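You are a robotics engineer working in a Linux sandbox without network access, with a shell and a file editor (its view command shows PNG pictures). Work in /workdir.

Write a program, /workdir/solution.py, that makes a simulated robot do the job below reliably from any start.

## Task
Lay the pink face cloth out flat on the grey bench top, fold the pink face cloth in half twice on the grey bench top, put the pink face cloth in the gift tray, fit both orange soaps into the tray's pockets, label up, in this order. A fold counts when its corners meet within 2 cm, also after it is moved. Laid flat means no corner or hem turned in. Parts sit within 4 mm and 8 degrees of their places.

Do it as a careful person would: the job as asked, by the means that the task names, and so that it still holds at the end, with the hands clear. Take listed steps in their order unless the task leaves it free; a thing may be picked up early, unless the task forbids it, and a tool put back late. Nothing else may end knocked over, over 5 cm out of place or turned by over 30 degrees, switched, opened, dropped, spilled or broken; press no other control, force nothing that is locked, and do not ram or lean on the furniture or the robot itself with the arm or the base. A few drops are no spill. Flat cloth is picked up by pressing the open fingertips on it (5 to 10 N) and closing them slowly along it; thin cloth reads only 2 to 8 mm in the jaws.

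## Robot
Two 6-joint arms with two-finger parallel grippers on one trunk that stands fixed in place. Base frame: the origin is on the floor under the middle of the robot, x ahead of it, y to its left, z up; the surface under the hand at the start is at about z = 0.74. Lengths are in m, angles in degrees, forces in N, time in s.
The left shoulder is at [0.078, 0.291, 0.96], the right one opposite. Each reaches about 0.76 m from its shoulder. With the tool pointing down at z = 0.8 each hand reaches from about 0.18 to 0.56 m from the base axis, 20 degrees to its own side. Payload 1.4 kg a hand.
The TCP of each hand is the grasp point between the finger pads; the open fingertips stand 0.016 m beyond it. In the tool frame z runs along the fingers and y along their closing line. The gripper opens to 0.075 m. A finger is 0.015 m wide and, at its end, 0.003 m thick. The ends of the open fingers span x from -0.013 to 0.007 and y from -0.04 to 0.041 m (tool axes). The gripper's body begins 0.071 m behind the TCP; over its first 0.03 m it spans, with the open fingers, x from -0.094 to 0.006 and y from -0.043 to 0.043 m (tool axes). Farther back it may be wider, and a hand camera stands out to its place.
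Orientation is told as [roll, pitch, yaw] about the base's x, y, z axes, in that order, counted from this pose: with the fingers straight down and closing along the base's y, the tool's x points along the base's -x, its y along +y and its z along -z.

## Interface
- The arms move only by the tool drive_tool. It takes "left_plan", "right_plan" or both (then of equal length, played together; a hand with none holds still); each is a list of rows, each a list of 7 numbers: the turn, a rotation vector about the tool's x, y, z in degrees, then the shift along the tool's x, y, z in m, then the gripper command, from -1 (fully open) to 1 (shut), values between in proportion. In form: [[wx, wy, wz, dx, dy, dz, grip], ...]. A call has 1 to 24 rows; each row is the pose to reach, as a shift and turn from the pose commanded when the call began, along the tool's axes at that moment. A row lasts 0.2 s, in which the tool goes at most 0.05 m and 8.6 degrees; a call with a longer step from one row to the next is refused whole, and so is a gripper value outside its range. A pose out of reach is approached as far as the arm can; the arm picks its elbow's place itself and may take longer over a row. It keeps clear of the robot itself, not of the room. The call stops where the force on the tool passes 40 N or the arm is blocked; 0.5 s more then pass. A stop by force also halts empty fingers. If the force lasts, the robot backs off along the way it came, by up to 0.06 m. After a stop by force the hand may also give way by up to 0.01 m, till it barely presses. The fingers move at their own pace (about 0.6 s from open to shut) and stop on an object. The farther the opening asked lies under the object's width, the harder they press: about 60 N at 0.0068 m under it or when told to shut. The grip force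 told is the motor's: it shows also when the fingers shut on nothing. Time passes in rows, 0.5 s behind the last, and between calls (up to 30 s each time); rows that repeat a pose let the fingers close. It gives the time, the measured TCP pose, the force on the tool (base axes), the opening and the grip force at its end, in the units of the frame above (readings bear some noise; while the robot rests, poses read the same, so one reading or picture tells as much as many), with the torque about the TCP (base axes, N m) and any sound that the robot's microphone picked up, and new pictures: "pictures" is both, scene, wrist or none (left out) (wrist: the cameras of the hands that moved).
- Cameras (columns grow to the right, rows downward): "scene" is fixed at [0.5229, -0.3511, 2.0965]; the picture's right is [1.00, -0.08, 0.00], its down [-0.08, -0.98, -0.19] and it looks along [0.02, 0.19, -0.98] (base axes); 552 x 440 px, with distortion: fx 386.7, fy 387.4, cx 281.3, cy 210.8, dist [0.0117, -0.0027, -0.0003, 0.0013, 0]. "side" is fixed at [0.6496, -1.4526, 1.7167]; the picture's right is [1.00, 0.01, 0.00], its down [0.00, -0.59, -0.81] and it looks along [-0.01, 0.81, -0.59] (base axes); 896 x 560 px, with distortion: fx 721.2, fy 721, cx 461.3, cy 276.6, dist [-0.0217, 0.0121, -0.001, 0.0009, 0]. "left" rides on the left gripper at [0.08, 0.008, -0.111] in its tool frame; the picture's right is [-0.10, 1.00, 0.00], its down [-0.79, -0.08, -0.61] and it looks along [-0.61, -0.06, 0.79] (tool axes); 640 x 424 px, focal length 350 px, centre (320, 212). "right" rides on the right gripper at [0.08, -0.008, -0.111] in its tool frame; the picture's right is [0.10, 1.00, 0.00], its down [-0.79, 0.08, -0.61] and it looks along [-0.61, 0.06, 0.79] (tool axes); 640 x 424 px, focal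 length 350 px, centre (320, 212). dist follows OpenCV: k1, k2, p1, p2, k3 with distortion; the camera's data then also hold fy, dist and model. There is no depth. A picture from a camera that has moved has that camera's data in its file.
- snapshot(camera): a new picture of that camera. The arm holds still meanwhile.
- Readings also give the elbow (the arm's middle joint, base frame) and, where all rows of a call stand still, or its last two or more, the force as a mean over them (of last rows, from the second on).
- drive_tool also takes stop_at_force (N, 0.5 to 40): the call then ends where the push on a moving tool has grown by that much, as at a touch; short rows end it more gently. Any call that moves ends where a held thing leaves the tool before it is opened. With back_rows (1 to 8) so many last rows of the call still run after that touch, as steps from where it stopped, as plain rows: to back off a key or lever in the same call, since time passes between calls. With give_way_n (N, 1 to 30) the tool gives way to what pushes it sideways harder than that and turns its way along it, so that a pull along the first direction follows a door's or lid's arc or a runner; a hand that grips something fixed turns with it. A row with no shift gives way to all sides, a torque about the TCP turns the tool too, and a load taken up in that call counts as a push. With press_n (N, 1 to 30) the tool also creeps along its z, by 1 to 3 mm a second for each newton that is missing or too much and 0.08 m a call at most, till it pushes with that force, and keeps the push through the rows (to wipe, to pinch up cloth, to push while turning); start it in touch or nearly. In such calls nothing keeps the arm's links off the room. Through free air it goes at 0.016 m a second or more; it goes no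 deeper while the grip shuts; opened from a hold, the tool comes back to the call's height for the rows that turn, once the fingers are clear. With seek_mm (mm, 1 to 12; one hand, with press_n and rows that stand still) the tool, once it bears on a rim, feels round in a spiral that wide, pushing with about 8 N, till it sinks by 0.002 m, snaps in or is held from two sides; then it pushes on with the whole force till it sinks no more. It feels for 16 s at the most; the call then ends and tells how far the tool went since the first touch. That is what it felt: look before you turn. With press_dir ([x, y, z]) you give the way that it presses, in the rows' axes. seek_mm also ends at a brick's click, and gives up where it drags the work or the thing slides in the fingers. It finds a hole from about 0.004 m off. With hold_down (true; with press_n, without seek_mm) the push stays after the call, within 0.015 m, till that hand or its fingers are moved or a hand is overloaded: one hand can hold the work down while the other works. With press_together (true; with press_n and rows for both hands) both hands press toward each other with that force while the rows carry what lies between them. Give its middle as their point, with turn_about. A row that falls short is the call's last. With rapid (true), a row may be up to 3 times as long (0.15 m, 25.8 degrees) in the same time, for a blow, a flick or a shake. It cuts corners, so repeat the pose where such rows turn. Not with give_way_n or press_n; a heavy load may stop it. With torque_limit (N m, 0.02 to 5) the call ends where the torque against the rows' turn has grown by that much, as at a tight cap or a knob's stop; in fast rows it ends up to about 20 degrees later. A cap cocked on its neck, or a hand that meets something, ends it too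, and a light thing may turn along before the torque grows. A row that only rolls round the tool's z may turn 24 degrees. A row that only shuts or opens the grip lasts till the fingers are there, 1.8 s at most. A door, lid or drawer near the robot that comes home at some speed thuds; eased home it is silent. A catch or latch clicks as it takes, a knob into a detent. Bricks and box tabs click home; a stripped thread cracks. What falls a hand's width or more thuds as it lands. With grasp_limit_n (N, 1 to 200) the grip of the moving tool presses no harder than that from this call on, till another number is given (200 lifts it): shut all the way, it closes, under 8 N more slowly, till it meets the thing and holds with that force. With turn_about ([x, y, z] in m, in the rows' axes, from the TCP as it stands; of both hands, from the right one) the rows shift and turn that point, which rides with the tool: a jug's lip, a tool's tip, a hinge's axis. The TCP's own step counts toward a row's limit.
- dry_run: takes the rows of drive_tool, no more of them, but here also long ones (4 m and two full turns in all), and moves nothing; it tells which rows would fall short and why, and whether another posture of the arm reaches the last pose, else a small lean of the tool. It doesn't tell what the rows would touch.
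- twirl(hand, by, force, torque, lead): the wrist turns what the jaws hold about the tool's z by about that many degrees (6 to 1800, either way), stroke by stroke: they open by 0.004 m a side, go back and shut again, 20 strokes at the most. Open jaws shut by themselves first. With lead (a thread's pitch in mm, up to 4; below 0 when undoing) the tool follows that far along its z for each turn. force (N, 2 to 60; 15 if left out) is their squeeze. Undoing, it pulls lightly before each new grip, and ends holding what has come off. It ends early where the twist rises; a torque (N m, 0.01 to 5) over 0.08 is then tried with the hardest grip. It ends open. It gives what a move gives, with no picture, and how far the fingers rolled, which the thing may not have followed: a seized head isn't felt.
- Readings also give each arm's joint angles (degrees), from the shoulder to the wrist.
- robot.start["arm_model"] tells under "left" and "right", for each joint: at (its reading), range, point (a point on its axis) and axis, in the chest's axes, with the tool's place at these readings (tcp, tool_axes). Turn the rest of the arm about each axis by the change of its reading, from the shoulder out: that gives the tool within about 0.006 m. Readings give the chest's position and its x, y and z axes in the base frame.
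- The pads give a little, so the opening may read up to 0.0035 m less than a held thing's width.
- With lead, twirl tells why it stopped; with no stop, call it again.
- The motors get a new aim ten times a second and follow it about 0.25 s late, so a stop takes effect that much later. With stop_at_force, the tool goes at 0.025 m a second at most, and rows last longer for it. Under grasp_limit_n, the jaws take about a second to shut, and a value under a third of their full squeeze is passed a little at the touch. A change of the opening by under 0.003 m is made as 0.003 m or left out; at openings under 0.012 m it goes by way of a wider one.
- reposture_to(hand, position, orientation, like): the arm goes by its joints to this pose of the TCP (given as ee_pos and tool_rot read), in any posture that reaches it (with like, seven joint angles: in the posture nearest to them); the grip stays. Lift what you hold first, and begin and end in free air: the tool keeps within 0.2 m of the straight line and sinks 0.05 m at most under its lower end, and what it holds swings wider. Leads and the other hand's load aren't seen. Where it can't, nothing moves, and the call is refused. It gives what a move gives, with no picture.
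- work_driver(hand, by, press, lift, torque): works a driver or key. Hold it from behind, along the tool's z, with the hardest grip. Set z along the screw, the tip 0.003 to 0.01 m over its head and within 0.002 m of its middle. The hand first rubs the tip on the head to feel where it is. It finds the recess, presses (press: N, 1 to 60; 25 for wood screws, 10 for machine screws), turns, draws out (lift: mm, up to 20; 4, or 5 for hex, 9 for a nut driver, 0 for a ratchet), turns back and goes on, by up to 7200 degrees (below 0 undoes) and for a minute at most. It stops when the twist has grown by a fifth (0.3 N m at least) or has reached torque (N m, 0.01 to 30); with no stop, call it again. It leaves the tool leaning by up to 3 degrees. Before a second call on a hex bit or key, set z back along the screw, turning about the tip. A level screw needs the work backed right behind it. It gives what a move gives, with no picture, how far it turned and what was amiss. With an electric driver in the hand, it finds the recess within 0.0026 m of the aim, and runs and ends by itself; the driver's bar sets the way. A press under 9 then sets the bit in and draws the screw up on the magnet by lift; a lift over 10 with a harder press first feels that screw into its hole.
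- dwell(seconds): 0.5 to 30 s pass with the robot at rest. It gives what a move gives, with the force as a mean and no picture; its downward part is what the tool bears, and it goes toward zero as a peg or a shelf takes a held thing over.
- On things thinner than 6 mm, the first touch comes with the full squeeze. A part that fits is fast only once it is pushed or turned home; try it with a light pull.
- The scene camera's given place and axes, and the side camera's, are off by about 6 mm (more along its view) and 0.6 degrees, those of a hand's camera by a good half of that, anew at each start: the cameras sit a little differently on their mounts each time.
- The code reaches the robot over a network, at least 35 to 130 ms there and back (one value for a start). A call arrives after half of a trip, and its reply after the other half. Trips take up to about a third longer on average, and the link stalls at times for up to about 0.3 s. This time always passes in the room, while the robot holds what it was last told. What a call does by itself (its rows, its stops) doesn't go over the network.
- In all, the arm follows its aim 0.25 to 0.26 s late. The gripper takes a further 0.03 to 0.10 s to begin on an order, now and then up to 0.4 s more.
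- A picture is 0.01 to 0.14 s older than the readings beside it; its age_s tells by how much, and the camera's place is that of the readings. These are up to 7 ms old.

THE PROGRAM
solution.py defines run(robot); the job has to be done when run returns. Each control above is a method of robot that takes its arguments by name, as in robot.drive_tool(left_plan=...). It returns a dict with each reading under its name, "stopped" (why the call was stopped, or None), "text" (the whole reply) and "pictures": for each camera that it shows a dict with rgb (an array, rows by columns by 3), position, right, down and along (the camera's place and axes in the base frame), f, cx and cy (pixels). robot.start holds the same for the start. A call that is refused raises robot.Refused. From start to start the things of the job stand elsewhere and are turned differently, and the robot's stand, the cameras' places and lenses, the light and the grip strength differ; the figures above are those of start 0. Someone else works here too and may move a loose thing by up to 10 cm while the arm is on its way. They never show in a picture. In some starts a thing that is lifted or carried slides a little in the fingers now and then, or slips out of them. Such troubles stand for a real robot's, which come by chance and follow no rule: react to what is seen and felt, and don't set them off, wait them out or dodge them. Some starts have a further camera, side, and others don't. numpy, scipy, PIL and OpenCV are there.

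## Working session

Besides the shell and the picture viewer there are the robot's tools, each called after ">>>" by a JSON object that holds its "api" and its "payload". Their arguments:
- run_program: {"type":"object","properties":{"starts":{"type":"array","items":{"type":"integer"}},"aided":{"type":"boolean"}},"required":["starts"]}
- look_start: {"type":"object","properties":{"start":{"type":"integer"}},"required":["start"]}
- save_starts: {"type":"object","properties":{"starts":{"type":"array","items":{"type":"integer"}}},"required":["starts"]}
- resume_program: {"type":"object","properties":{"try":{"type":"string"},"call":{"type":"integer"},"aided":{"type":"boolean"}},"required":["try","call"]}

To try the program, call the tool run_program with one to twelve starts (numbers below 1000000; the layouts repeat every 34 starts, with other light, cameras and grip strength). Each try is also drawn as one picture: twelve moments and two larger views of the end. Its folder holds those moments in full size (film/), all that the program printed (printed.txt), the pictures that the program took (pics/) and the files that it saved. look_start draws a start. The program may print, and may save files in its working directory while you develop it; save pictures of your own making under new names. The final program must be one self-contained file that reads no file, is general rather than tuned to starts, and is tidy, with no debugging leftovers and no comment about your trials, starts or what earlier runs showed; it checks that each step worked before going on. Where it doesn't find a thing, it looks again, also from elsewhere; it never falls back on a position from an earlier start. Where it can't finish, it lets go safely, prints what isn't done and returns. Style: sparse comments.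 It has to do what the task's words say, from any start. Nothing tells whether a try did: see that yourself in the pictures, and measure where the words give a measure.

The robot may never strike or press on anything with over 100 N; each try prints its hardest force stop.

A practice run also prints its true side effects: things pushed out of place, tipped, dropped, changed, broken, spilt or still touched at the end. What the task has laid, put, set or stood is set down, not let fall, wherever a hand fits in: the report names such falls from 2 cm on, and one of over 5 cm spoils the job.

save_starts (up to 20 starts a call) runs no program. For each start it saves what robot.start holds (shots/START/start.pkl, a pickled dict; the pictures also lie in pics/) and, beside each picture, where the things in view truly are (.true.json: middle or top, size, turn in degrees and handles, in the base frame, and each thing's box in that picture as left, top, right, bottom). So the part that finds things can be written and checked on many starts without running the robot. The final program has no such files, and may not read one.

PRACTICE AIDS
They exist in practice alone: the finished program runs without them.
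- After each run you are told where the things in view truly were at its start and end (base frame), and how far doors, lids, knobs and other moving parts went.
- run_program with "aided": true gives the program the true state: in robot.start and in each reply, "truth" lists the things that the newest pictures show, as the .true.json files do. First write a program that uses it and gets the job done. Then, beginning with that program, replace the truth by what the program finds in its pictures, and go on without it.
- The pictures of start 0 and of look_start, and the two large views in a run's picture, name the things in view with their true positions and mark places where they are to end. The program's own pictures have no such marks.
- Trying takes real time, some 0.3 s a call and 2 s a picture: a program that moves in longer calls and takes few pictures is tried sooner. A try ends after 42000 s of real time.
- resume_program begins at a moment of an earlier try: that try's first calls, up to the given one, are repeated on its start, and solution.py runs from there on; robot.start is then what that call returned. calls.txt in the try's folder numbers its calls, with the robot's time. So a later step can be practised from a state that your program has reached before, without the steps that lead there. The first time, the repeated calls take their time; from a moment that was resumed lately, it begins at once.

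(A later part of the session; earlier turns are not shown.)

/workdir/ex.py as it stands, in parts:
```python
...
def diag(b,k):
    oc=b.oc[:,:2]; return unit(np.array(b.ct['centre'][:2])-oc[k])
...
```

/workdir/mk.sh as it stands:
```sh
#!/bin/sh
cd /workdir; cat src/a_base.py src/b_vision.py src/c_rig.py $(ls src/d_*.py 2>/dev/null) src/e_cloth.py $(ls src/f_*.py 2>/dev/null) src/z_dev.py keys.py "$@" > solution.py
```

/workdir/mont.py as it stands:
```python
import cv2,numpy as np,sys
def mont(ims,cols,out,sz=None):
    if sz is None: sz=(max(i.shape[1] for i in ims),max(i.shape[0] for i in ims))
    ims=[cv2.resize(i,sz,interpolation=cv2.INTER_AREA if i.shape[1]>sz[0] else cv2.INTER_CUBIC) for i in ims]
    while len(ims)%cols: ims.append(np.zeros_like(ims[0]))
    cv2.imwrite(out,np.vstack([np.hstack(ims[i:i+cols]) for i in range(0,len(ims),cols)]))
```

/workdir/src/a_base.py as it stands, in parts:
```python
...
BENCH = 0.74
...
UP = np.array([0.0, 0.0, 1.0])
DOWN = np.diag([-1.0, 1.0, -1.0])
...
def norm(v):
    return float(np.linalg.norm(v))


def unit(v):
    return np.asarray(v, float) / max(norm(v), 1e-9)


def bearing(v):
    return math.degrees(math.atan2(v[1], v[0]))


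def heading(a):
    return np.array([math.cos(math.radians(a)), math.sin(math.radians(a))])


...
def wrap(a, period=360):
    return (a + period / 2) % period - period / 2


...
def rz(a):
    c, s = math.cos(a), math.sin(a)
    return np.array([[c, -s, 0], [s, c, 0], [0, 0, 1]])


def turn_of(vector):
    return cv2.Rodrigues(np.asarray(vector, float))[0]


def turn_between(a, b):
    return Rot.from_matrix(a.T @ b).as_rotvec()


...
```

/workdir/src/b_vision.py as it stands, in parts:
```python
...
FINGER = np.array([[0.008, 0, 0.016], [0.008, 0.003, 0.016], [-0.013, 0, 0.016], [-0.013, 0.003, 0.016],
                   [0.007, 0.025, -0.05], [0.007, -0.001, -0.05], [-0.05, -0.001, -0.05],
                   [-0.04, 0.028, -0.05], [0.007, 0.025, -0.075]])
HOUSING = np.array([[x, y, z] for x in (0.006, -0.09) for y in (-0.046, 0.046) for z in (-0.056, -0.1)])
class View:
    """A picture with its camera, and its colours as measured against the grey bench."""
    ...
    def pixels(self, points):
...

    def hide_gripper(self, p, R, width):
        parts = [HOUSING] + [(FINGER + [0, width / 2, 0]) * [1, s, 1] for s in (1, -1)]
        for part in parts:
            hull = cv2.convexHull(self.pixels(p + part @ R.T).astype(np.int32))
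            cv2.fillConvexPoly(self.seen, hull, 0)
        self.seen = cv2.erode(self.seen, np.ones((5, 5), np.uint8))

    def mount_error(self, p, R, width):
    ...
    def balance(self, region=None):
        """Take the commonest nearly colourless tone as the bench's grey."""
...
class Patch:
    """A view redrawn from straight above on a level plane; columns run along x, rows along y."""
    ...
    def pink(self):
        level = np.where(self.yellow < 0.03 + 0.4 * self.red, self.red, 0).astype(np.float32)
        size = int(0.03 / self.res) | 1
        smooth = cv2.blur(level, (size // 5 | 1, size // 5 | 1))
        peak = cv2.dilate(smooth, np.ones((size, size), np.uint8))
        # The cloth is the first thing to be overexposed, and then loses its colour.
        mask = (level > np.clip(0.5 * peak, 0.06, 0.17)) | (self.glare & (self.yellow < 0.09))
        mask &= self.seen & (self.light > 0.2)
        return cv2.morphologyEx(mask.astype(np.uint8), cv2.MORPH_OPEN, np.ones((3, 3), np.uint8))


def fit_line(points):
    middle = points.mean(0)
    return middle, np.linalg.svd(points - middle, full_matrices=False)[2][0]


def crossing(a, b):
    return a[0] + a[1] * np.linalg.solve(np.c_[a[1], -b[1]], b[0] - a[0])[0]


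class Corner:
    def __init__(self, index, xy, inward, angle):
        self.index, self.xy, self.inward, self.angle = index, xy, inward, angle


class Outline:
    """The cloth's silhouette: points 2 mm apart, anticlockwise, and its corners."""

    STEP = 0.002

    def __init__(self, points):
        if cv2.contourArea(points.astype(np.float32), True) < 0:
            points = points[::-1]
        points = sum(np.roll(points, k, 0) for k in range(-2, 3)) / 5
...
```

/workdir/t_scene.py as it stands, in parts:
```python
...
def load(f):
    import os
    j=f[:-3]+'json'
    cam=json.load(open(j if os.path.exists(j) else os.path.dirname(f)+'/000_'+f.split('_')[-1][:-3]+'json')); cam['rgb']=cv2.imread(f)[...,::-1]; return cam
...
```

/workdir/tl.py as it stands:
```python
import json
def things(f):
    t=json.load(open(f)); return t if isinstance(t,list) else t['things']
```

```bash
cd /workdir; python3 - <<'E'
s=open('src/b_vision.py').read()
s=s.replace('''    def hide_gripper(self, p, R, width):
        parts = [HOUSING] + [(FINGER + [0, width / 2, 0]) * [1, s, 1] for s in (1, -1)]
        for part in parts:
            hull = cv2.convexHull(self.pixels(p + part @ R.T).astype(np.int32))
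            cv2.fillConvexPoly(self.seen, hull, 0)
        self.seen = cv2.erode(self.seen, np.ones((5, 5), np.uint8))
''','''    def hide(self, points):
        hull = cv2.convexHull(self.pixels(points).astype(np.int32))
        cv2.fillConvexPoly(self.seen, hull, 0)
        cv2.polylines(self.seen, [hull], True, 0, 4)

    def hide_gripper(self, p, R, width):
        for part in [HOUSING] + [(FINGER + [0, width / 2, 0]) * [1, s, 1] for s in (1, -1)]:
            self.hide(p + part @ R.T)
''')
s=s.replace('''        return cv2.morphologyEx(mask.astype(np.uint8), cv2.MORPH_OPEN, np.ones((3, 3), np.uint8))

''','''        return cv2.morphologyEx(mask.astype(np.uint8), cv2.MORPH_OPEN, np.ones((3, 3), np.uint8))

    def wood(self):
        return ramp(self.yellow, 0.08, 0.18) * ramp(self.red, -0.08, -0.02) * self.seen

    def orange(self):
        return ramp(self.red + self.yellow, 0.42, 0.66) * ramp(self.red, 0.08, 0.18) * self.seen

    def pale(self):
        return ramp(self.yellow, 0.24, 0.14) * ramp(self.light, 0.3, 0.5) * self.seen

    def mean_over(self, level, yaw, *boxes):
        """At each place, the mean level in boxes (x, y, half length, half width) turned by yaw."""
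        half = int(max(math.hypot(abs(x) + a, abs(y) + b) for x, y, a, b in boxes) / self.res) + 2
        xy = np.stack(np.meshgrid(*[np.arange(-half, half + 1) * self.res] * 2), -1)
        u, v = xy @ heading(yaw), xy @ heading(yaw + 90)
        kernel = sum(np.clip(0.5 + np.minimum(a - abs(u - x), b - abs(v - y)) / self.res, 0, 1)
                     for x, y, a, b in boxes)
        return cv2.filter2D(level.astype(np.float32), -1, kernel / kernel.sum(), borderType=cv2.BORDER_CONSTANT)


def ramp(level, start, end):
    return np.clip((level - start) / (end - start), 0, 1)

''',1)
open('src/b_vision.py','w').write(s)
E
cat > src/d_things.py <<'E'

# ---------------------------------------------------------------- the tray and the soaps

# The tray's frame lies at the middle of its rim, x toward the pockets; a soap's at its centre, x lengthwise.
TRAY = np.array([0.134, 0.103, 0.032])
WALL, DIVIDER = 0.006, 0.069
BED = np.array([-0.031, 0, -0.027])
POCKETS = np.array([[0.1, 0.0465, -0.003], [0.1, -0.0465, -0.003]])
POCKET_DEPTH = 0.0105
SOAP, BAND = np.array([0.026, 0.02, 0.01]), 0.0145
CUBE = np.array([[x, y, z] for x in (1, -1) for y in (1, -1) for z in (1, -1)])
BRIGHT, WARM, WOODEN = np.array([[0.4, 0.4, 0.4], [1, 0, -1], [1, 1, -1]])


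def level_pose(xy, z, yaw):
    return np.array([xy[0], xy[1], z]), rz(math.radians(yaw))


def points_of(pose, points):
    return pose[0] + np.asarray(points, float) @ pose[1].T


def within(frame, pose):
    """A pose as told in another's frame."""
    return frame[1].T @ (pose[0] - frame[0]), frame[1].T @ pose[1]


def carried(frame, pose):
    return frame[0] + frame[1] @ pose[0], frame[1] @ pose[1]


def tray_edges():
    """Edges as (start, end, the way across them, the colour that is lost on crossing)."""
    x, y = TRAY[:2] - WALL / 2
    bars = [((-x, y, 0), (x, y, 0)), ((x, y, 0), (x, -y, 0)), ((x, -y, 0), (-x, -y, 0)),
            ((-x, -y, 0), (-x, y, 0)), ((DIVIDER, y, 0), (DIVIDER, -y, 0))]
    edges = []
    for a, b in np.array(bars):
        run = unit(b - a) * WALL
        for out in (np.cross(run, UP), np.cross(UP, run)):
            edges.append((a + run + out / 2, b - run + out / 2, out, WOODEN))
    return edges


def soap_edges(eye):
    """The edges of a soap that are seen from `eye`, a point in its frame."""
    x, y, z = np.eye(3)
    faces = [s * axis for axis in (z, y, x) for s in (1, -1)]
    shown = [face @ eye > abs(face) @ SOAP + 0.12 * norm(eye) for face in faces]
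    behind = [face @ eye < abs(face) @ SOAP + 0.02 * norm(eye) for face in faces]
    edges = []
    for i, face in enumerate(faces):
        for j, other in enumerate(faces):
            if not shown[i] or face @ other or not (behind[j] or i == 0 and shown[j]):
                continue
            run, middle = np.cross(face, other), (face + other) * SOAP
            end = abs(run) @ SOAP - 0.0015
            spans = [(-end, -BAND - 0.001), (BAND + 0.001, end)] if run @ x else [(-end, end)]
            if run @ x and not behind[j]:
                spans.append((0.002 - BAND, BAND - 0.002))
            edges += [(middle + a * run, middle + b * run, other, WARM if behind[j] else BRIGHT) for a, b in spans]
        if shown[i] and not face @ x:
            run = np.cross(face, x) * (SOAP - 0.0015)
            edges += [(face * SOAP + s * BAND * x - run, face * SOAP + s * BAND * x + run, -s * x, WARM)
                      for s in (1, -1)]
    return edges


def fit_edges(view, edges, pose, doubt, step, blurs):
    """Pull a pose, known to `doubt` (shifts, turns), onto the picture's edges: (share of them found, pose)."""
    rows = [(a + f * (b - a), unit(b - a), unit(out), colour) for a, b, out, colour in edges
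            for f in np.linspace(0, 1, int(norm(b - a) / step) + 2)]
    points, tangents, outs, colours = map(np.array, zip(*rows))
    image = cv2.GaussianBlur(view.rgb / view.grey.astype(np.float32), (0, 0), 0.7)
    prior = np.diag(1 / np.r_[doubt[:3], np.radians(doubt[3:])] ** 2)
    x = np.zeros(6)

    def moved(x):
        return pose[0] + x[:3], turn_of(x[3:]) @ pose[1]

    def project(x, offset=0):
        return view.pixels(points_of(moved(x), points + offset))

    def drops(at, normal, offsets):
        uv = (at[:, None] + offsets[:, None] * normal[:, None]).astype(np.float32)
        gap = (1.2 * normal[:, None]).astype(np.float32)
        before, after = (cv2.remap(image, uv + s * gap, None, cv2.INTER_LINEAR) for s in (-1, 1))
        seen = np.minimum(*(cv2.remap(view.seen, uv + 2 * s * gap, None, cv2.INTER_NEAREST) for s in (-1, 1)))
        return np.maximum(((before - after) * colours[:, None]).sum(-1), 0) * seen, seen

    for blur in blurs:
        at = project(x)
        normal = (project(x, 1e-3 * tangents) - at)[:, ::-1] * [1, -1]
        normal *= np.sign((normal * (project(x, 1e-3 * outs) - at)).sum(1, keepdims=True))
        normal /= np.linalg.norm(normal, axis=1, keepdims=True) + 1e-9
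        offsets = np.arange(-2 * blur - 1, 2 * blur + 1.1, 0.5)
        pull = drops(at, normal, offsets)[0] ** 3 * np.exp(-0.5 * (offsets / blur) ** 2)
        shift = pull @ offsets / (pull.sum(1) + 1e-9)
        weight = np.minimum(np.cbrt(pull.max(1)) / 0.15, 1) ** 2 / (blur ** 2 + 2 * shift ** 2) / 4
        J = np.stack([((project(x + d) - at) * normal).sum(1) / 1e-4 for d in 1e-4 * np.eye(6)], 1)
        x += np.linalg.solve(J.T * weight @ J + prior, J.T @ (weight * shift) * 1.3 - prior @ x)
    drop, seen = drops(project(x), normal, np.zeros(1))
    return float(np.minimum(drop / 0.12, 1).sum() / max(seen.sum(), 0.25 * len(seen))), moved(x)


def fit_tray(view, pose, doubt, blurs=(8, 6, 5, 4, 3, 3, 2, 2, 1.5, 1.5, 1.5)):
    return fit_edges(view, tray_edges(), pose, doubt, 0.003, blurs)


def fit_soap(view, pose, doubt, blurs=(8, 6, 5, 4, 3, 3, 2, 2)):
    for stage in (blurs, (2, 1.5, 1.5, 1.5)):
        edges = soap_edges(pose[1].T @ (view.at - pose[0]))
        if not edges:
            return 0.0, pose
        score, pose = fit_edges(view, edges, pose, doubt, 0.0012, stage)
    return score, pose


def best_of(fits):
    return max(fits, key=lambda fit: fit[0])


def find_tray(view):
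    """The tray's pose in a fixed camera's picture, or None."""
    patch = Patch(view, (0.05, -0.85), (1.0, 0.75), 0.004, BENCH + 0.02)
    wood, (a, b), yaws = patch.wood(), TRAY[:2], np.arange(0, 180, 5)
    margin = [(s * (a + 0.02), 0, 0.012, b) for s in (1, -1)] + [(0, s * (b + 0.02), a, 0.012) for s in (1, -1)]
    scores = np.array([patch.mean_over(wood, yaw, (0, 0, a, b)) - patch.mean_over(wood, yaw, *margin)
                       for yaw in yaws])
    k, row, column = np.unravel_index(scores.argmax(), scores.shape)
    score, pose = best_of(fit_tray(view, level_pose(patch.xy[row, column], BENCH + TRAY[2], yaws[k] + flip),
                                   (0.02, 0.02, 0.005, 0.3, 0.3, 5), (4, 3, 3, 2, 2, 1.5, 1.5))
                          for flip in (0, 180))
    DBG['tray'] = scores.max(), score  #DEV
    return pose if scores.max() > 0.35 and score > 0.4 else None


def find_soaps(view, low=(0.1, -0.8), high=(0.9, 0.7), z=BENCH + 0.014):
    """Rough poses of the soaps whose bands are to be seen, the clearest first."""
    patch = Patch(view, low, high, 0.002, z + SOAP[2])
    orange, pale, yaws = patch.orange(), patch.pale(), np.arange(0, 180, 10)
    middle, half = (SOAP[0] + BAND) / 2, (SOAP[0] - BAND) / 2
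    scores = np.array([np.minimum(*(patch.mean_over(orange, yaw, (s * middle, 0, half, SOAP[1])) for s in (1, -1)))
                       * patch.mean_over(pale, yaw, (0, 0, BAND - 0.002, SOAP[1])) for yaw in yaws])
    best, found = scores.max(0), []
    while best.max() > max(0.2, 0.4 * scores.max()) and len(found) < 2:
        spot = np.unravel_index(best.argmax(), best.shape)
        DBG.setdefault('soap', []).append(round(float(best.max()), 2))  #DEV
        found.append(level_pose(patch.xy[spot], z, yaws[scores[:, spot[0], spot[1]].argmax()]))
        best[np.linalg.norm(patch.xy - patch.xy[spot], axis=2) < 0.05] = 0
    DBG.setdefault('soap', []).append(round(float(best.max()), 2))  #DEV
    return found


DBG = {}  #DEV
E
cat > t5.py <<'E'
import pickle,glob,time,sys
for f in ('a_base','b_vision','d_things'): exec(open(f'src/{f}.py').read())
from tl import things
np.set_printoptions(precision=1,suppress=True)
def fixed(pic):
    view=View(pic)
    ahead = [[0.3, -0.3, BENCH], [0.75, -0.3, BENCH], [0.75, 0.35, BENCH], [0.3, 0.35, BENCH]]
    view.balance(cv2.fillConvexPoly(np.zeros_like(view.seen), view.pixels(ahead).astype(np.int32), 1)>0); return view
if __name__=='__main__':
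  for n in range(34):
    S=pickle.load(open(f'shots/{n}/start.pkl','rb')); T=things(f'shots/{n}/pics/000_scene.true.json')
    v=fixed(S['pictures']['scene']); DBG.clear(); t0=time.time()
    p=find_tray(v); t=[x for x in T if x['name']=='wooden gift tray'][0]; so=find_soaps(v)
    out=f"{n:2d} {time.time()-t0:.1f}s {np.round(DBG['tray'],2).tolist()} "
    if p: out+=f"{(p[0][:2]-t['centre'][:2])*1000} {wrap(bearing(p[1][:,0])-t['yaw']):.0f}"
    out+=f" soap {DBG['soap']}"
    ts=[x for x in T if 'guest soap' in x['name']]
    for s in so:
        x=min(ts,key=lambda x:norm(s[0][:2]-x['centre'][:2])) if ts else None
        if x: out+=f" {(s[0][:2]-x['centre'][:2])*1000} {wrap(bearing(s[1][:,0])-x['yaw'],180):.0f}"
    print(out,len(ts))
E
python3 t5.py
```

```text
 0 0.8s [1.0, 0.72] [ 7.7 -9.9] -0 soap [0.51, 0.45, 0.16] [ 10. -10.] -2 [ 7. -9.] -2 2
 1 0.7s [0.99, 0.58] [-1.4  5.1] 0 soap [0.37, 0.35, 0.17] [0. 7.] 0 [2. 7.] 0 2
 2 0.7s [1.0, 0.89] [13.7  4.8] -1 soap [0.71, 0.67, 0.17] [20.  8.] -3 [19.  9.] -3 2
 3 0.7s [0.88, 0.77] [-2.9  1.3] -0 soap [0.44, 0.33, 0.18] [1. 2.] -6 [-2.  1.] 4 2
 4 0.7s [0.99, 0.73] [ 1.6 -5.8] 0 soap [0.36, 0.34, 0.15] [ 1. -5.] -3 [ 3. -5.] -3 2
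 5 0.7s [0.99, 0.85] [9.5 0.1] 0 soap [0.6, 0.57, 0.16] [11. -1.] 1 [10. -1.] 1 2
 6 0.7s [0.82, 0.74] [-9.   5.1] 0 soap [0.55, 0.43, 0.19] [-9.  4.] 2 [-9.  4.] 2 2
 7 0.7s [0.99, 0.77] [4.1 8.2] 0 soap [0.47, 0.45, 0.16] [12.  8.] -5 [ 7. 10.] 5 2
 8 0.7s [0.99, 0.64] [-14.6   4.8] 0 soap [0.46, 0.29, 0.15] [-12.   2.] -2 [-9.  2.] -2 2
 9 0.7s [0.99, 0.65] [ 6.8 -1.7] -0 soap [0.39, 0.37, 0.31] [ 8. -2.] 3 [11. -2.] 3 2
10 0.7s [0.99, 0.74] [2.3 3.4] -1 soap [0.52, 0.41, 0.15] [4. 4.] -2 [4. 4.] -2 2
11 0.7s [0.98, 0.73] [6.8 0.9] -0 soap [0.46, 0.34, 0.17] [12. -1.] -1 [9. 0.] -1 2
12 0.8s [0.98, 0.75] [ -2.3 -17.5] -0 soap [0.35, 0.35, 0.19] [  0. -17.] -2 [  1. -17.] -2 2
13 0.7s [1.0, 0.94] [2.  4.5] 0 soap [0.69, 0.67, 0.16] [2. 2.] -4 [4. 1.] -4 2
14 0.8s [0.97, 0.97] [-7.4 -7.8] 0 soap [0.65, 0.64, 0.18] [ -8. -11.] 1 [-8. -9.] 1 2
15 0.7s [0.93, 0.61] [-10.8  -2.2] -0 soap [0.46, 0.45, 0.17] [-8. -1.] 1 [-7. -1.] 1 2
16 0.7s [0.99, 0.63] [-6.6  6.9] -1 soap [0.33, 0.3, 0.14] [-4.  9.] 0 [-4. 11.] 0 2
17 0.8s [0.97, 0.7] [-11.3  -1.2] -0 soap [0.32, 0.31, 0.14] [-10.   0.] -5 [-11.   0.] 5 2
18 0.8s [0.98, 0.67] [ -4.9 -17. ] -1 soap [0.18] 2
19 0.8s [0.98, 0.83] [-4.3 -1.8] -1 soap [0.49, 0.39, 0.2] [-2. -3.] 0 [-4. -2.] 0 2
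20 0.8s [1.0, 0.84] [-8.  -3.9] 0 soap [0.64, 0.62, 0.17] [-8. -4.] 2 [-6. -6.] 2 2
21 0.8s [0.96, 0.65] [6.7 5.3] -0 soap [0.27, 0.16] [10.  4.] -1 2
22 0.7s [0.83, 0.59] [6.4 5. ] 0 soap [0.26, 0.19] [6. 5.] 0 2
23 0.7s [0.95, 0.71] [-6.8 23.4] -0 soap [0.5, 0.47, 0.18] [-3. 24.] 0 [-3. 24.] 0 2
24 0.8s [0.98, 0.87] [ -6.4 -18.3] -1 soap [0.54, 0.45, 0.18] [ -4. -19.] 1 [ -5. -19.] 1 2
25 0.8s [0.94, 0.71] [-4.7 -7.5] -1 soap [0.46, 0.36, 0.19] [-3. -7.] -2 [-5. -7.] -2 2
26 0.8s [0.78, 0.75] [-0.4 -4.9] 0 soap [0.23, 0.2] [-11.  -5.] -5 2
27 0.8s [0.85, 0.69] [7.5 3.4] 1 soap [0.32, 0.14] [13.  4.] 3 2
28 0.7s [0.99, 0.55] [15.6 -7.6] 0 soap [0.21, 0.15] [18. -5.] 2 2
29 0.8s [0.96, 0.64] [13.9  4.6] -0 soap [0.38, 0.32, 0.18] [11.  4.] 4 [7. 5.] 4 2
30 0.8s [0.98, 0.6] [-1.3  1.1] -0 soap [0.29, 0.23, 0.18] [ 0. -1.] -3 [ 1. -1.] -3 2
31 0.8s [0.99, 0.95] [0.3 9.2] 0 soap [0.71, 0.68, 0.18] [0. 8.] -2 [-1.  9.] -2 2
32 0.8s [0.9, 0.58] [7.9 5.8] 1 soap [0.3, 0.13] [7. 4.] 4 2
33 0.8s [0.98, 0.77] [ -5.3 -11.8] -0 soap [0.34, 0.24, 0.16] [ -8. -12.] 3 [ -8. -12.] 3 2
```

```bash
cd /workdir; cat > t6.py <<'E'
from t5 import *
from mont import mont
ims=[]
for n in (18,21,22,26,27,28,32,9):
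    S=pickle.load(open(f'shots/{n}/start.pkl','rb')); T=things(f'shots/{n}/pics/000_scene.true.json')
    v=fixed(S['pictures']['scene']); c=np.array([x for x in T if x['name']=='white soap tray'][0]['centre'][:2])
    p=Patch(v,c-0.12,c+0.12,0.002,0.764)
    ims.append(np.hstack([np.clip(p.rgb[...,::-1],0,255).astype(np.uint8),cv2.cvtColor(np.clip((p.red+p.yellow)*255,0,255).astype(np.uint8),cv2.COLOR_GRAY2BGR)])[::-1])
mont(ims,2,'v/a.png',(560,280))
E
python3 t6.py
```

```text
(no output)
```

View /workdir/v/a.png

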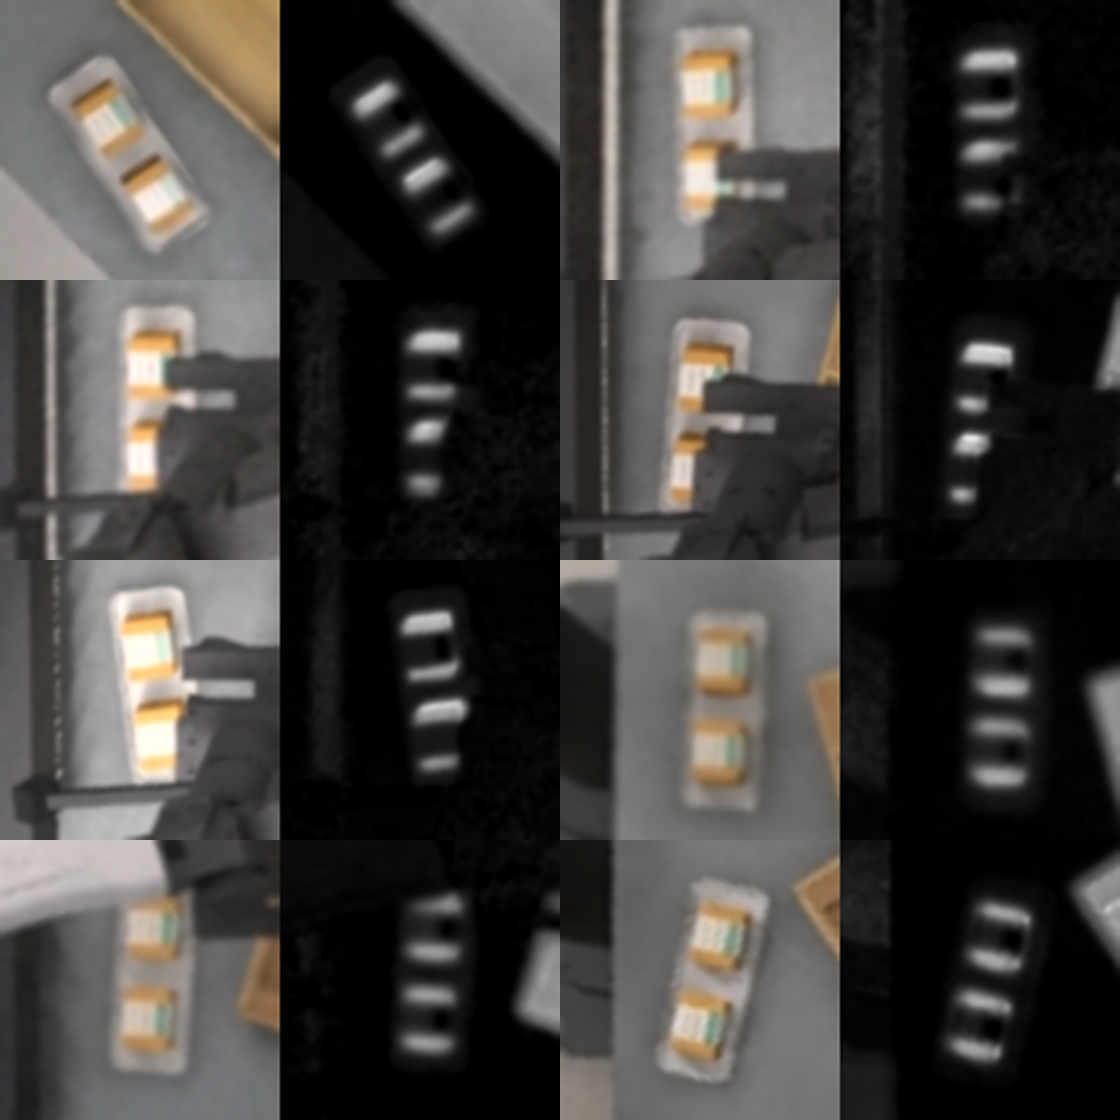

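```bash
cd /workdir; python3 - <<'E'
s=open('src/d_things.py').read()
a=s.index('def find_soaps'); b=s.index('DBG = {}')
s=s[:a]+'''def find_soaps(view, low=(0.1, -0.8), high=(0.9, 0.7), z=BENCH + 0.014):
    """Rough poses of the soaps that lie label up, the clearest first."""
    patch = Patch(view, low, high, 0.002, z + SOAP[2])
    orange, green = ramp(patch.red + patch.yellow, 0, 0.9) * patch.seen, ramp(patch.red, 0, -0.4) * patch.seen
    middle, half, yaws, scores = (SOAP[0] + BAND) / 2, (SOAP[0] - BAND) / 2, np.arange(0, 180, 10), []
    for yaw in yaws:
        ends = np.minimum(*(patch.mean_over(orange, yaw, (s * middle, 0, half, SOAP[1])) for s in (1, -1)))
        band = patch.mean_over(orange, yaw, (0, 0, BAND - 0.003, SOAP[1]))
        stripe = np.maximum(*(patch.mean_over(green, yaw, (0, s * 0.015, 0.012, 0.005)) for s in (1, -1)))
        scores.append(np.maximum(ends - band, 0) * (0.25 + ramp(stripe, 0.02, 0.3)))
    scores = np.array(scores)
    best, found = scores.max(0), []
    while best.max() > max(0.1, 0.3 * scores.max()) and len(found) < 2:
        spot = np.unravel_index(best.argmax(), best.shape)
        DBG.setdefault('soap', []).append(round(float(best.max()), 2))  #DEV
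        found.append(level_pose(patch.xy[spot], z, yaws[scores[:, spot[0], spot[1]].argmax()]))
        best[np.linalg.norm(patch.xy - patch.xy[spot], axis=2) < 0.055] = 0
    DBG.setdefault('soap', []).append(round(float(best.max()), 2))  #DEV
    return found


'''+s[b:]
open('src/d_things.py','w').write(s)
s=open('src/b_vision.py').read()
a=s.index('    def orange(self)'); b=s.index('    def mean_over')
open('src/b_vision.py','w').write(s[:a]+s[b:])
E
python3 t5.py | sed 's/^\(..\).*soap/\1/'
```

```text
 0 [0.51, 0.46, 0.04] [ 7. -9.] -2 [ 6. -8.] -2 2
 1 [0.24, 0.2, 0.06] [-4.  7.] 0 [-2.  7.] -10 2
 2 [0.67, 0.67, 0.02] [13.  9.] -3 [14.  8.] -3 2
 3 [0.38, 0.2, 0.17] [-5.  2.] 4 [-6.  1.] 4 2
 4 [0.39, 0.38, 0.02] [-1. -5.] -3 [-1. -5.] -3 2
 5 [0.45, 0.44, 0.01] [ 8. -1.] 1 [ 7. -1.] 1 2
 6 [0.5, 0.38, 0.26] [-11.   4.] 2 [-11.   4.] 2 2
 7 [0.28, 0.18, 0.12] [6. 8.] 5 [ 611. -378.] 5 2
 8 [0.31, 0.24, 0.07] [-16.   2.] -2 [-17.   2.] -2 2
 9 [0.37, 0.34, 0.05] [ 4. -2.] 3 [ 5. -2.] -7 2
10 [0.39, 0.32, 0.04] [0. 4.] -2 [0. 4.] -2 2
11 [0.38, 0.35, 0.05] [6. 1.] -1 [7. 0.] -1 2
12 [0.32, 0.28, 0.04] [ -5. -17.] -2 [ -4. -17.] -2 2
13 [0.71, 0.69, 0.04] [0. 2.] 6 [0. 3.] 6 2
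14 [0.63, 0.51, 0.03] [-12.  -9.] 1 [-10. -11.] 1 2
15 [0.49, 0.43, 0.06] [-12.  -1.] 1 [-13.  -1.] -9 2
16 [0.24, 0.21, 0.03] [-8. 11.] 0 [-8. 11.] 0 2
17 [0.37, 0.34, 0.03] [-14.   0.] -5 [-13.   0.] -5 2
18 [0.24, 0.11, 0.04] [ -7. -17.] -4 [ -6. -18.] -4 2
19 [0.42, 0.35, 0.05] [-6. -1.] 0 [-8. -2.] 0 2
20 [0.66, 0.63, 0.03] [-10.  -6.] 2 [-10.  -4.] 2 2
21 [0.32, 0.14, 0.1] [4. 4.] 9 [4. 4.] -11 2
22 [0.22, 0.18, 0.07] [8. 5.] 0 [ 634. -379.] 10 2
23 [0.52, 0.47, 0.14] [-7. 24.] 0 [-7. 24.] 0 2
24 [0.42, 0.36, 0.19] [ -8. -19.] 1 [ -9. -19.] 1 2
25 [0.33, 0.2, 0.1] [-5. -7.] -2 [-5. -7.] -2 2
26 [0.22, 0.13, 0.06] [ 633. -392.] 5 [-3. -5.] -5 2
27 [0.23, 0.23, 0.07] [9. 2.] 3 [ 625. -391.] -7 2
28 [0.19, 0.16, 0.03] [14. -5.] -8 [15. -5.] -8 2
29 [0.36, 0.35, 0.04] [11.  4.] 4 [13.  3.] 4 2
30 [0.23, 0.23, 0.06] [ 0. -1.] -3 [-1. -1.] 7 2
31 [0.73, 0.71, 0.06] [0. 8.] -2 [-1.  9.] -2 2
32 [0.26, 0.16, 0.06] [7. 4.] 4 [7. 4.] -6 2
33 [0.21, 0.16, 0.15] [ -8. -12.] 3 [ 630. -394.] 13 2
```

```bash
cd /workdir; python3 - <<'E'
s=open('src/d_things.py').read()
s=s.replace('''    orange, green = ramp(patch.red + patch.yellow, 0, 0.9) * patch.seen, ramp(patch.red, 0, -0.4) * patch.seen
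''','''    orange = ramp(patch.red + patch.yellow, 0, 0.9) * patch.seen
    green = ramp(patch.red, 0, -0.4) * (patch.yellow > -0.02) * patch.seen
''').replace("low=(0.1, -0.8), high=(0.9, 0.7)","low=(0.1, -0.7), high=(0.78, 0.6)").replace("max(0.1, 0.3 * scores.max())","max(0.08, 0.25 * scores.max())")
open('src/d_things.py','w').write(s)
E
python3 t5.py | sed 's/^\(..\).*soap/\1/' | awk '{printf "%s | ", $0} NR%2==0{print ""}' | sed 's/  */ /g'
```

```text
 0 [0.51, 0.46, 0.04] [ 7. -9.] -2 [ 6. -8.] -2 2 | 1 [0.24, 0.2, 0.06] [-4. 7.] 0 [-2. 7.] -10 2 | 
 2 [0.67, 0.67, 0.02] [13. 9.] -3 [14. 8.] -3 2 | 3 [0.38, 0.2, 0.05] [-5. 2.] 4 [-6. 1.] 4 2 | 
 4 [0.39, 0.38, 0.02] [-1. -5.] -3 [-1. -5.] -3 2 | 5 [0.45, 0.44, 0.01] [ 8. -1.] 1 [ 7. -1.] 1 2 | 
 6 [0.5, 0.38, 0.06] [-11. 4.] 2 [-11. 4.] 2 2 | 7 [0.28, 0.12, 0.05] [6. 8.] 5 [ 5. 10.] 5 2 | 
 8 [0.31, 0.24, 0.04] [-16. 2.] -2 [-17. 2.] -2 2 | 9 [0.37, 0.34, 0.05] [ 4. -2.] 3 [ 5. -2.] -7 2 | 
10 [0.39, 0.32, 0.02] [0. 4.] -2 [0. 4.] -2 2 | 11 [0.38, 0.35, 0.05] [6. 1.] -1 [7. 0.] -1 2 | 
12 [0.32, 0.28, 0.04] [ -5. -17.] -2 [ -4. -17.] -2 2 | 13 [0.71, 0.69, 0.04] [0. 2.] 6 [0. 3.] 6 2 | 
14 [0.63, 0.51, 0.03] [-12. -9.] 1 [-10. -11.] 1 2 | 15 [0.49, 0.43, 0.06] [-12. -1.] 1 [-13. -1.] -9 2 | 
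16 [0.24, 0.21, 0.03] [-8. 11.] 0 [-8. 11.] 0 2 | 17 [0.37, 0.34, 0.03] [-14. 0.] -5 [-13. 0.] -5 2 | 
18 [0.24, 0.11, 0.03] [ -7. -17.] -4 [ -6. -18.] -4 2 | 19 [0.42, 0.35, 0.02] [-6. -1.] 0 [-8. -2.] 0 2 | 
20 [0.66, 0.63, 0.03] [-10. -6.] 2 [-10. -4.] 2 2 | 21 [0.32, 0.14, 0.03] [4. 4.] 9 [4. 4.] -11 2 | 
22 [0.22, 0.07] [8. 5.] 0 2 | 23 [0.52, 0.47, 0.04] [-7. 24.] 0 [-7. 24.] 0 2 | 
24 [0.42, 0.36, 0.02] [ -8. -19.] 1 [ -9. -19.] 1 2 | 25 [0.33, 0.2, 0.04] [-5. -7.] -2 [-5. -7.] -2 2 | 
26 [0.13, 0.06] [-3. -5.] -5 2 | 27 [0.23, 0.07] [9. 2.] 3 2 | 
28 [0.19, 0.16, 0.03] [14. -5.] -8 [15. -5.] -8 2 | 29 [0.36, 0.35, 0.04] [11. 4.] 4 [13. 3.] 4 2 | 
30 [0.23, 0.23, 0.04] [ 0. -1.] -3 [-1. -1.] 7 2 | 31 [0.73, 0.71, 0.03] [0. 8.] -2 [-1. 9.] -2 2 | 
32 [0.26, 0.16, 0.06] [7. 4.] 4 [7. 4.] -6 2 | 33 [0.21, 0.15, 0.04] [ -8. -12.] 3 [ -8. -12.] 3 2 | 
```

```bash
cd /workdir; python3 - <<'E'
s=open('src/d_things.py').read()
a=s.index('def find_tray'); b=s.index('def find_soaps')
s=s[:a]+'''def rough_tray(view, low, high, yaws):
    """The place and yaw, but for a half turn, at which the tray's outline best fits the wood in view."""
    patch = Patch(view, low, high, 0.004, BENCH + 0.02)
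    wood, (a, b) = (2 * patch.wood() - 1) * patch.seen * (1 - patch.pink()), TRAY[:2]
    margin = [(s * (a + 0.02), 0, 0.015, b) for s in (1, -1)] + [(0, s * (b + 0.02), a, 0.015) for s in (1, -1)]
    scores = np.array([patch.mean_over(wood, yaw, (0, 0, a, b)) - 0.5 * patch.mean_over(wood, yaw, *margin)
                       for yaw in yaws])
    k, row, column = np.unravel_index(scores.argmax(), scores.shape)
    DBG['rough'] = round(float(scores.max()), 2)  #DEV
    return (patch.xy[row, column], yaws[k]) if scores.max() > 0.2 else None


def find_tray(view):
    """The tray's pose in a fixed camera's picture, or None."""
    rough = rough_tray(view, (0.05, -0.85), (1.0, 0.75), np.arange(0, 180, 5))
    if rough is None:
        return None
    score, pose = best_of(fit_tray(view, level_pose(rough[0], BENCH + TRAY[2], rough[1] + flip),
                                   (0.02, 0.02, 0.005, 0.3, 0.3, 5), (4, 3, 3, 2, 2, 1.5, 1.5))
                          for flip in (0, 180))
    DBG['tray'] = DBG['rough'], score  #DEV
    return pose if score > 0.35 else None


def sight_tray(view, guess):
    """The tray's full pose in a hand camera's picture, or None."""
    doubt = (0.02, 0.02, 0.012, 4, 4, 5)
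    fits = [fit_tray(view, guess, doubt)]
    if fits[0][0] < 0.85:
        rough = rough_tray(view, guess[0][:2] - 0.3, guess[0][:2] + 0.3,
                           bearing(guess[1][:, 0]) + np.arange(-30, 31, 5))
        for dx, dy in [(0, 0), (1, 0), (-1, 0), (0, 1), (0, -1), (1, 1), (1, -1), (-1, 1), (-1, -1)] if rough else []:
            start = level_pose(rough[0] + 0.011 * np.array([dx, dy]), BENCH + TRAY[2], rough[1])
            fits.append(fit_tray(view, start, doubt, (14, 12, 10, 8, 8, 6, 6, 5, 4, 3, 3, 2, 2, 1.5, 1.5)))
    score, pose = best_of(fits)
    DBG['tray'] = [round(f[0], 2) for f in fits]  #DEV
    return pose if score > 0.62 else None


def sight_soap(view, guess, spread=0.008):
    """The full pose of a soap that lies about at `guess`, or None."""
    doubt = (0.01, 0.01, 0.008, 4, 4, 10)
    offsets = [(0, 0, 0), (1, 0, 0), (-1, 0, 0), (0, 1, 0), (0, -1, 0), (0, 0, 1), (0, 0, -1)]
    fits = [fit_soap(view, (guess[0] + spread * np.array(offset), guess[1]), doubt) for offset in offsets]
    score, pose = best_of(fits)
    DBG['soap'] = [round(f[0], 2) for f in fits]  #DEV
    return pose if score > 0.6 else None


'''+s[b:]
s=s.replace("DBG.setdefault('soap', [])","DBG.setdefault('soaps', [])")
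open('src/d_things.py','w').write(s)
E
sed -i "s/DBG\['soap'\]/DBG['soaps']/" t5.py
cat > t7.py <<'E'
from t5 import *
from mont import mont
def wrist(S,hand='right'):
    v=View(S['pictures'][hand]); R=Rot.from_euler('xyz',S[hand+'_tool_rot'],degrees=True).as_matrix()@DOWN
    v.hide_gripper(np.array(S[hand+'_ee_pos']),R,S[hand+'_width']); v.balance(); return v
def draw(im,v,pose,edges,k=1,col=(255,0,0)):
    for a,b,_,_ in edges:
        p=v.pixels(points_of(pose,[a,b])); cv2.line(im,*[tuple(int(x) for x in np.round(((q+0.5)*k-0.5)*8)) for q in p],col,1,cv2.LINE_AA,3)
if __name__=='__main__':
  ims=[]
  for n in range(34):
    S=pickle.load(open(f'shots/{n}/start.pkl','rb')); T=things(f'shots/{n}/pics/000_scene.true.json')
    v=wrist(S); t=[x for x in T if x['name']=='wooden gift tray'][0]; DBG.clear(); t0=time.time()
    p=sight_tray(v,level_pose(t['centre'],0.772,t['yaw']))
    out=f"{n:2d} {time.time()-t0:.1f}s {DBG.get('rough')} {sorted(DBG['tray'])[::-1][:3]} "
    if p:
        out+=f"{(p[0]-np.r_[t['centre'][:2],0.772])*1000} {np.degrees(turn_between(rz(math.radians(t['yaw'])),p[1]))}"
    for s in find_soaps(v,(0.1,-0.6),(0.5,0.1)):
        q=sight_soap(v,s); out+=f" S{sorted(DBG['soap'])[::-1][:2]}"
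        if q:
            if p:
                tt=level_pose(t['centre'],0.772,t['yaw']); w=carried(tt,within(p,q))
                x=min([x for x in T if 'guest soap' in x['name']],key=lambda x:norm(w[0]-x['centre']))
                out+=f"{((w[0]-x['centre'])*1000).round()} {np.degrees(w[1][:2,2]).round()}"
            im=cv2.resize(v.rgb[...,::-1].astype(np.uint8),None,fx=3,fy=3,interpolation=cv2.INTER_CUBIC); draw(im,v,q,soap_edges(q[1].T@(v.at-q[0])),3)
            im=cv2.copyMakeBorder(im,150,150,150,150,0); c=np.clip(v.pixels(q[0])*3,0,[1900,1270]).astype(int); ims.append(im[c[1]:c[1]+300,c[0]:c[0]+300])
    print(out)
  mont(ims[::3][:8],4,'v/a.png')
E
python3 t7.py | sed 's/  */ /g'
```

```text
 0 0.0s None [0.98] [-5.4 -9.8 -2.6] [2.1 0.2 0.4] S[1.0, 1.0][ 7. 12. -15.] [-0. -2.] S[1.0, 0.95][ 6. 9. -15.] [-1. -1.]
 1 0.0s None [0.99] [ 16.6 -22. 3.7] [ 1.5 -1.2 -2.8] S[0.93, 0.93][ 4. 8. -15.] [-4. -2.] S[0.92, 0.92][ 4. 11. -15.] [-2. -2.]
 2 0.0s None [0.99] [ -8.6 -17.6 -12. ] [ 2.4 -1.5 -1.3] S[1.0, 1.0][ 4. 8. -11.] [-0. -1.] S[1.0, 1.0][ 3. 5. -11.] [-0. -1.]
 3 0.0s None [1.0] [3.1 8.6 9. ] [-0.7 3.4 -3. ] S[0.17, 0.14]
 4 0.0s None [1.0] [-11.4 7.6 -10.8] [-1.5 2.4 -1.4] S[0.1, 0.1]
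 5 0.0s None [0.99] [ -3.1 -11.2 -12.5] [-1.6 -1.3 -2.1] S[0.94, 0.94][ 4. 12. -10.] [-1. -1.]
 6 0.0s None [1.0] [ 5.6 6.8 -2.3] [-1.5 2.4 -0.6] S[0.13, 0.09]
 7 0.0s None [0.99] [-4.5 -6.2 -9.6] [ 0. -1.2 0.4] S[1.0, 1.0][ 3. 7. -9.] [ 0. -1.] S[1.0, 1.0][ 2. 6. -9.] [ 0. -1.]
 8 0.0s None [1.0] [15.3 1.2 5.2] [1.3 1.5 2.9] S[0.99, 0.99][-0. -3. -6.] [4. 2.] S[0.24, 0.24]
 9 0.5s 0.69 [0.72, 0.72, 0.71] [-32.7 40.6 4.2] [ 1.8 -1.8 -5.6] S[1.0, 1.0][ 50. -55. -14.] [ 1. -4.]
10 0.0s None [0.98] [17.4 2.6 4.3] [-0. 2.1 -0.7] S[1.0, 1.0][ 3. 6. -10.] [ 0. -1.]
11 0.0s None [0.99] [-21.4 0.4 -5.5] [-1.5 -1.9 2.1] S[0.97, 0.97][ 5. 5. -9.] [-1. -0.] S[0.98, 0.98][ 5. 3. -9.] [-1. -0.]
12 0.0s None [0.99] [-18.9 2.9 -2.4] [ 0.8 2.4 -4.9] S[0.27, 0.27]
13 0.0s None [0.86] [ -3.3 -18.8 3.9] [-2.5 1.8 -1.6] S[1.0, 1.0][ 11. 23. -20.] [-1. -0.] S[1.0, 1.0][ 14. 28. -24.] [-1. -0.]
14 0.5s 0.58 [0.89, 0.89, 0.89] [-21.8 4.1 -16.4] [ 2.6 -0.6 1.9] S[0.98, 0.98][ 6. 8. -9.] [-1. -0.] S[0.98, 0.98][ 5. 10. -9.] [-1. -0.]
15 0.0s None [1.0] [ 2.9 -5.6 1.4] [ 0.8 0.3 -4.2] S[0.21, 0.2]
16 0.0s None [0.96] [-14.5 -25.3 2.1] [ 2.1 -2.5 -1.2] S[0.99, 0.99][ 7. 5. -14.] [-2. -2.] S[0.99, 0.99][ 7. 7. -14.] [-2. -1.]
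17 0.0s None [0.99] [3.1 0.8 6.8] [-2.1 3.4 -4.2] S[0.34, 0.31]
18 0.0s None [0.97] [ 3.6 -14.1 -7.4] [-1.6 2.5 -1.9] S[1.0, 1.0][ 12. 14. -13.] [-1. -1.]
19 0.0s None [1.0] [ 5.7 -6.3 7.2] [-0.3 -0.3 -2. ] S[1.0, 1.0][ 3. 7. -12.] [ 0. -1.]
20 0.0s None [0.98] [-23.6 8.8 -7.7] [-0.4 -2. 4.9] S[1.0, 1.0][ 4. 7. -8.] [ 0. -0.] S[1.0, 0.96][ 3. 5. -9.] [-0. -1.]
21 0.0s None [1.0] [-12.6 10.4 -9.5] [-3.3 1.9 -0.6] S[0.19, 0.15]
22 0.0s None [1.0] [-2. 1. -8.7] [ 0.1 -1.6 0.5] S[0.26, 0.25]
23 0.5s 0.77 [0.8, 0.8, 0.8] [ 16.9 -17.3 -2.1] [-1.9 2.5 8.7] S[0.98, 0.98][ -5. 24. -23.] [-4. 7.] S[0.99, 0.99][-11. 23. -13.] [-5. 6.]
24 0.0s None [0.93] [-13.2 5.3 -2.6] [-0.3 -1.4 0.9] S[1.0, 1.0][ 3. 7. -12.] [ 0. -1.]
25 0.0s None [1.0] [11.4 3.4 10.9] [-1.9 0.4 -2.7] S[1.0, 1.0][ 2. 6. -12.] [-1. -1.] S[1.0, 1.0][ 2. 10. -15.] [ 1. -1.]
26 0.0s None [1.0] [24.4 13.2 2.7] [-3.5 -0.9 3.9] S[0.24, 0.23]
27 0.0s None [1.0] [4.1 4.2 5.3] [1.4 0. 1.7] S[0.33, 0.31]
28 0.5s 0.76 [0.96, 0.96, 0.96] [ 3.1 -26.6 -14.5] [ 1. 4. -1.3] S[0.96, 0.96][ 5. 11. -11.] [-1. -1.] S[0.94, 0.94][ 4. 7. -5.] [-0. 0.]
29 0.0s None [0.97] [-13.4 -15.4 -9. ] [ 1.1 2.7 -0.3] S[1.0, 1.0][ 1. 4. -6.] [ 1. -0.] S[1.0, 1.0][ 2. 2. -7.] [0. 0.]
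30 0.5s 0.88 [0.77, 0.77, 0.77] [ 1.5 -18.1 -0.9] [ 8.3 3.5 -2.6] S[0.98, 0.98][ 12. 6. -27.] [-10. -5.] S[0.99, 0.99][ 15. 5. -30.] [-10. -5.]
31 0.0s None [0.99] [ 13.8 -20.3 10.2] [ 3.1 -0.3 -1.5] S[1.0, 1.0][ 2. 9. -12.] [ 0. -1.]
32 0.0s None [1.0] [ -0.7 -10.9 -4.3] [ 1.1 -0.9 -1.5] S[0.15, 0.14]
33 0.0s None [0.99] [ 6.7 -6.8 6. ] [ 0.5 0. -2.2] S[1.0, 1.0][ 2. 6. -9.] [-0. -1.] S[1.0, 1.0][ 2. 4. -9.] [-0. -1.]
```

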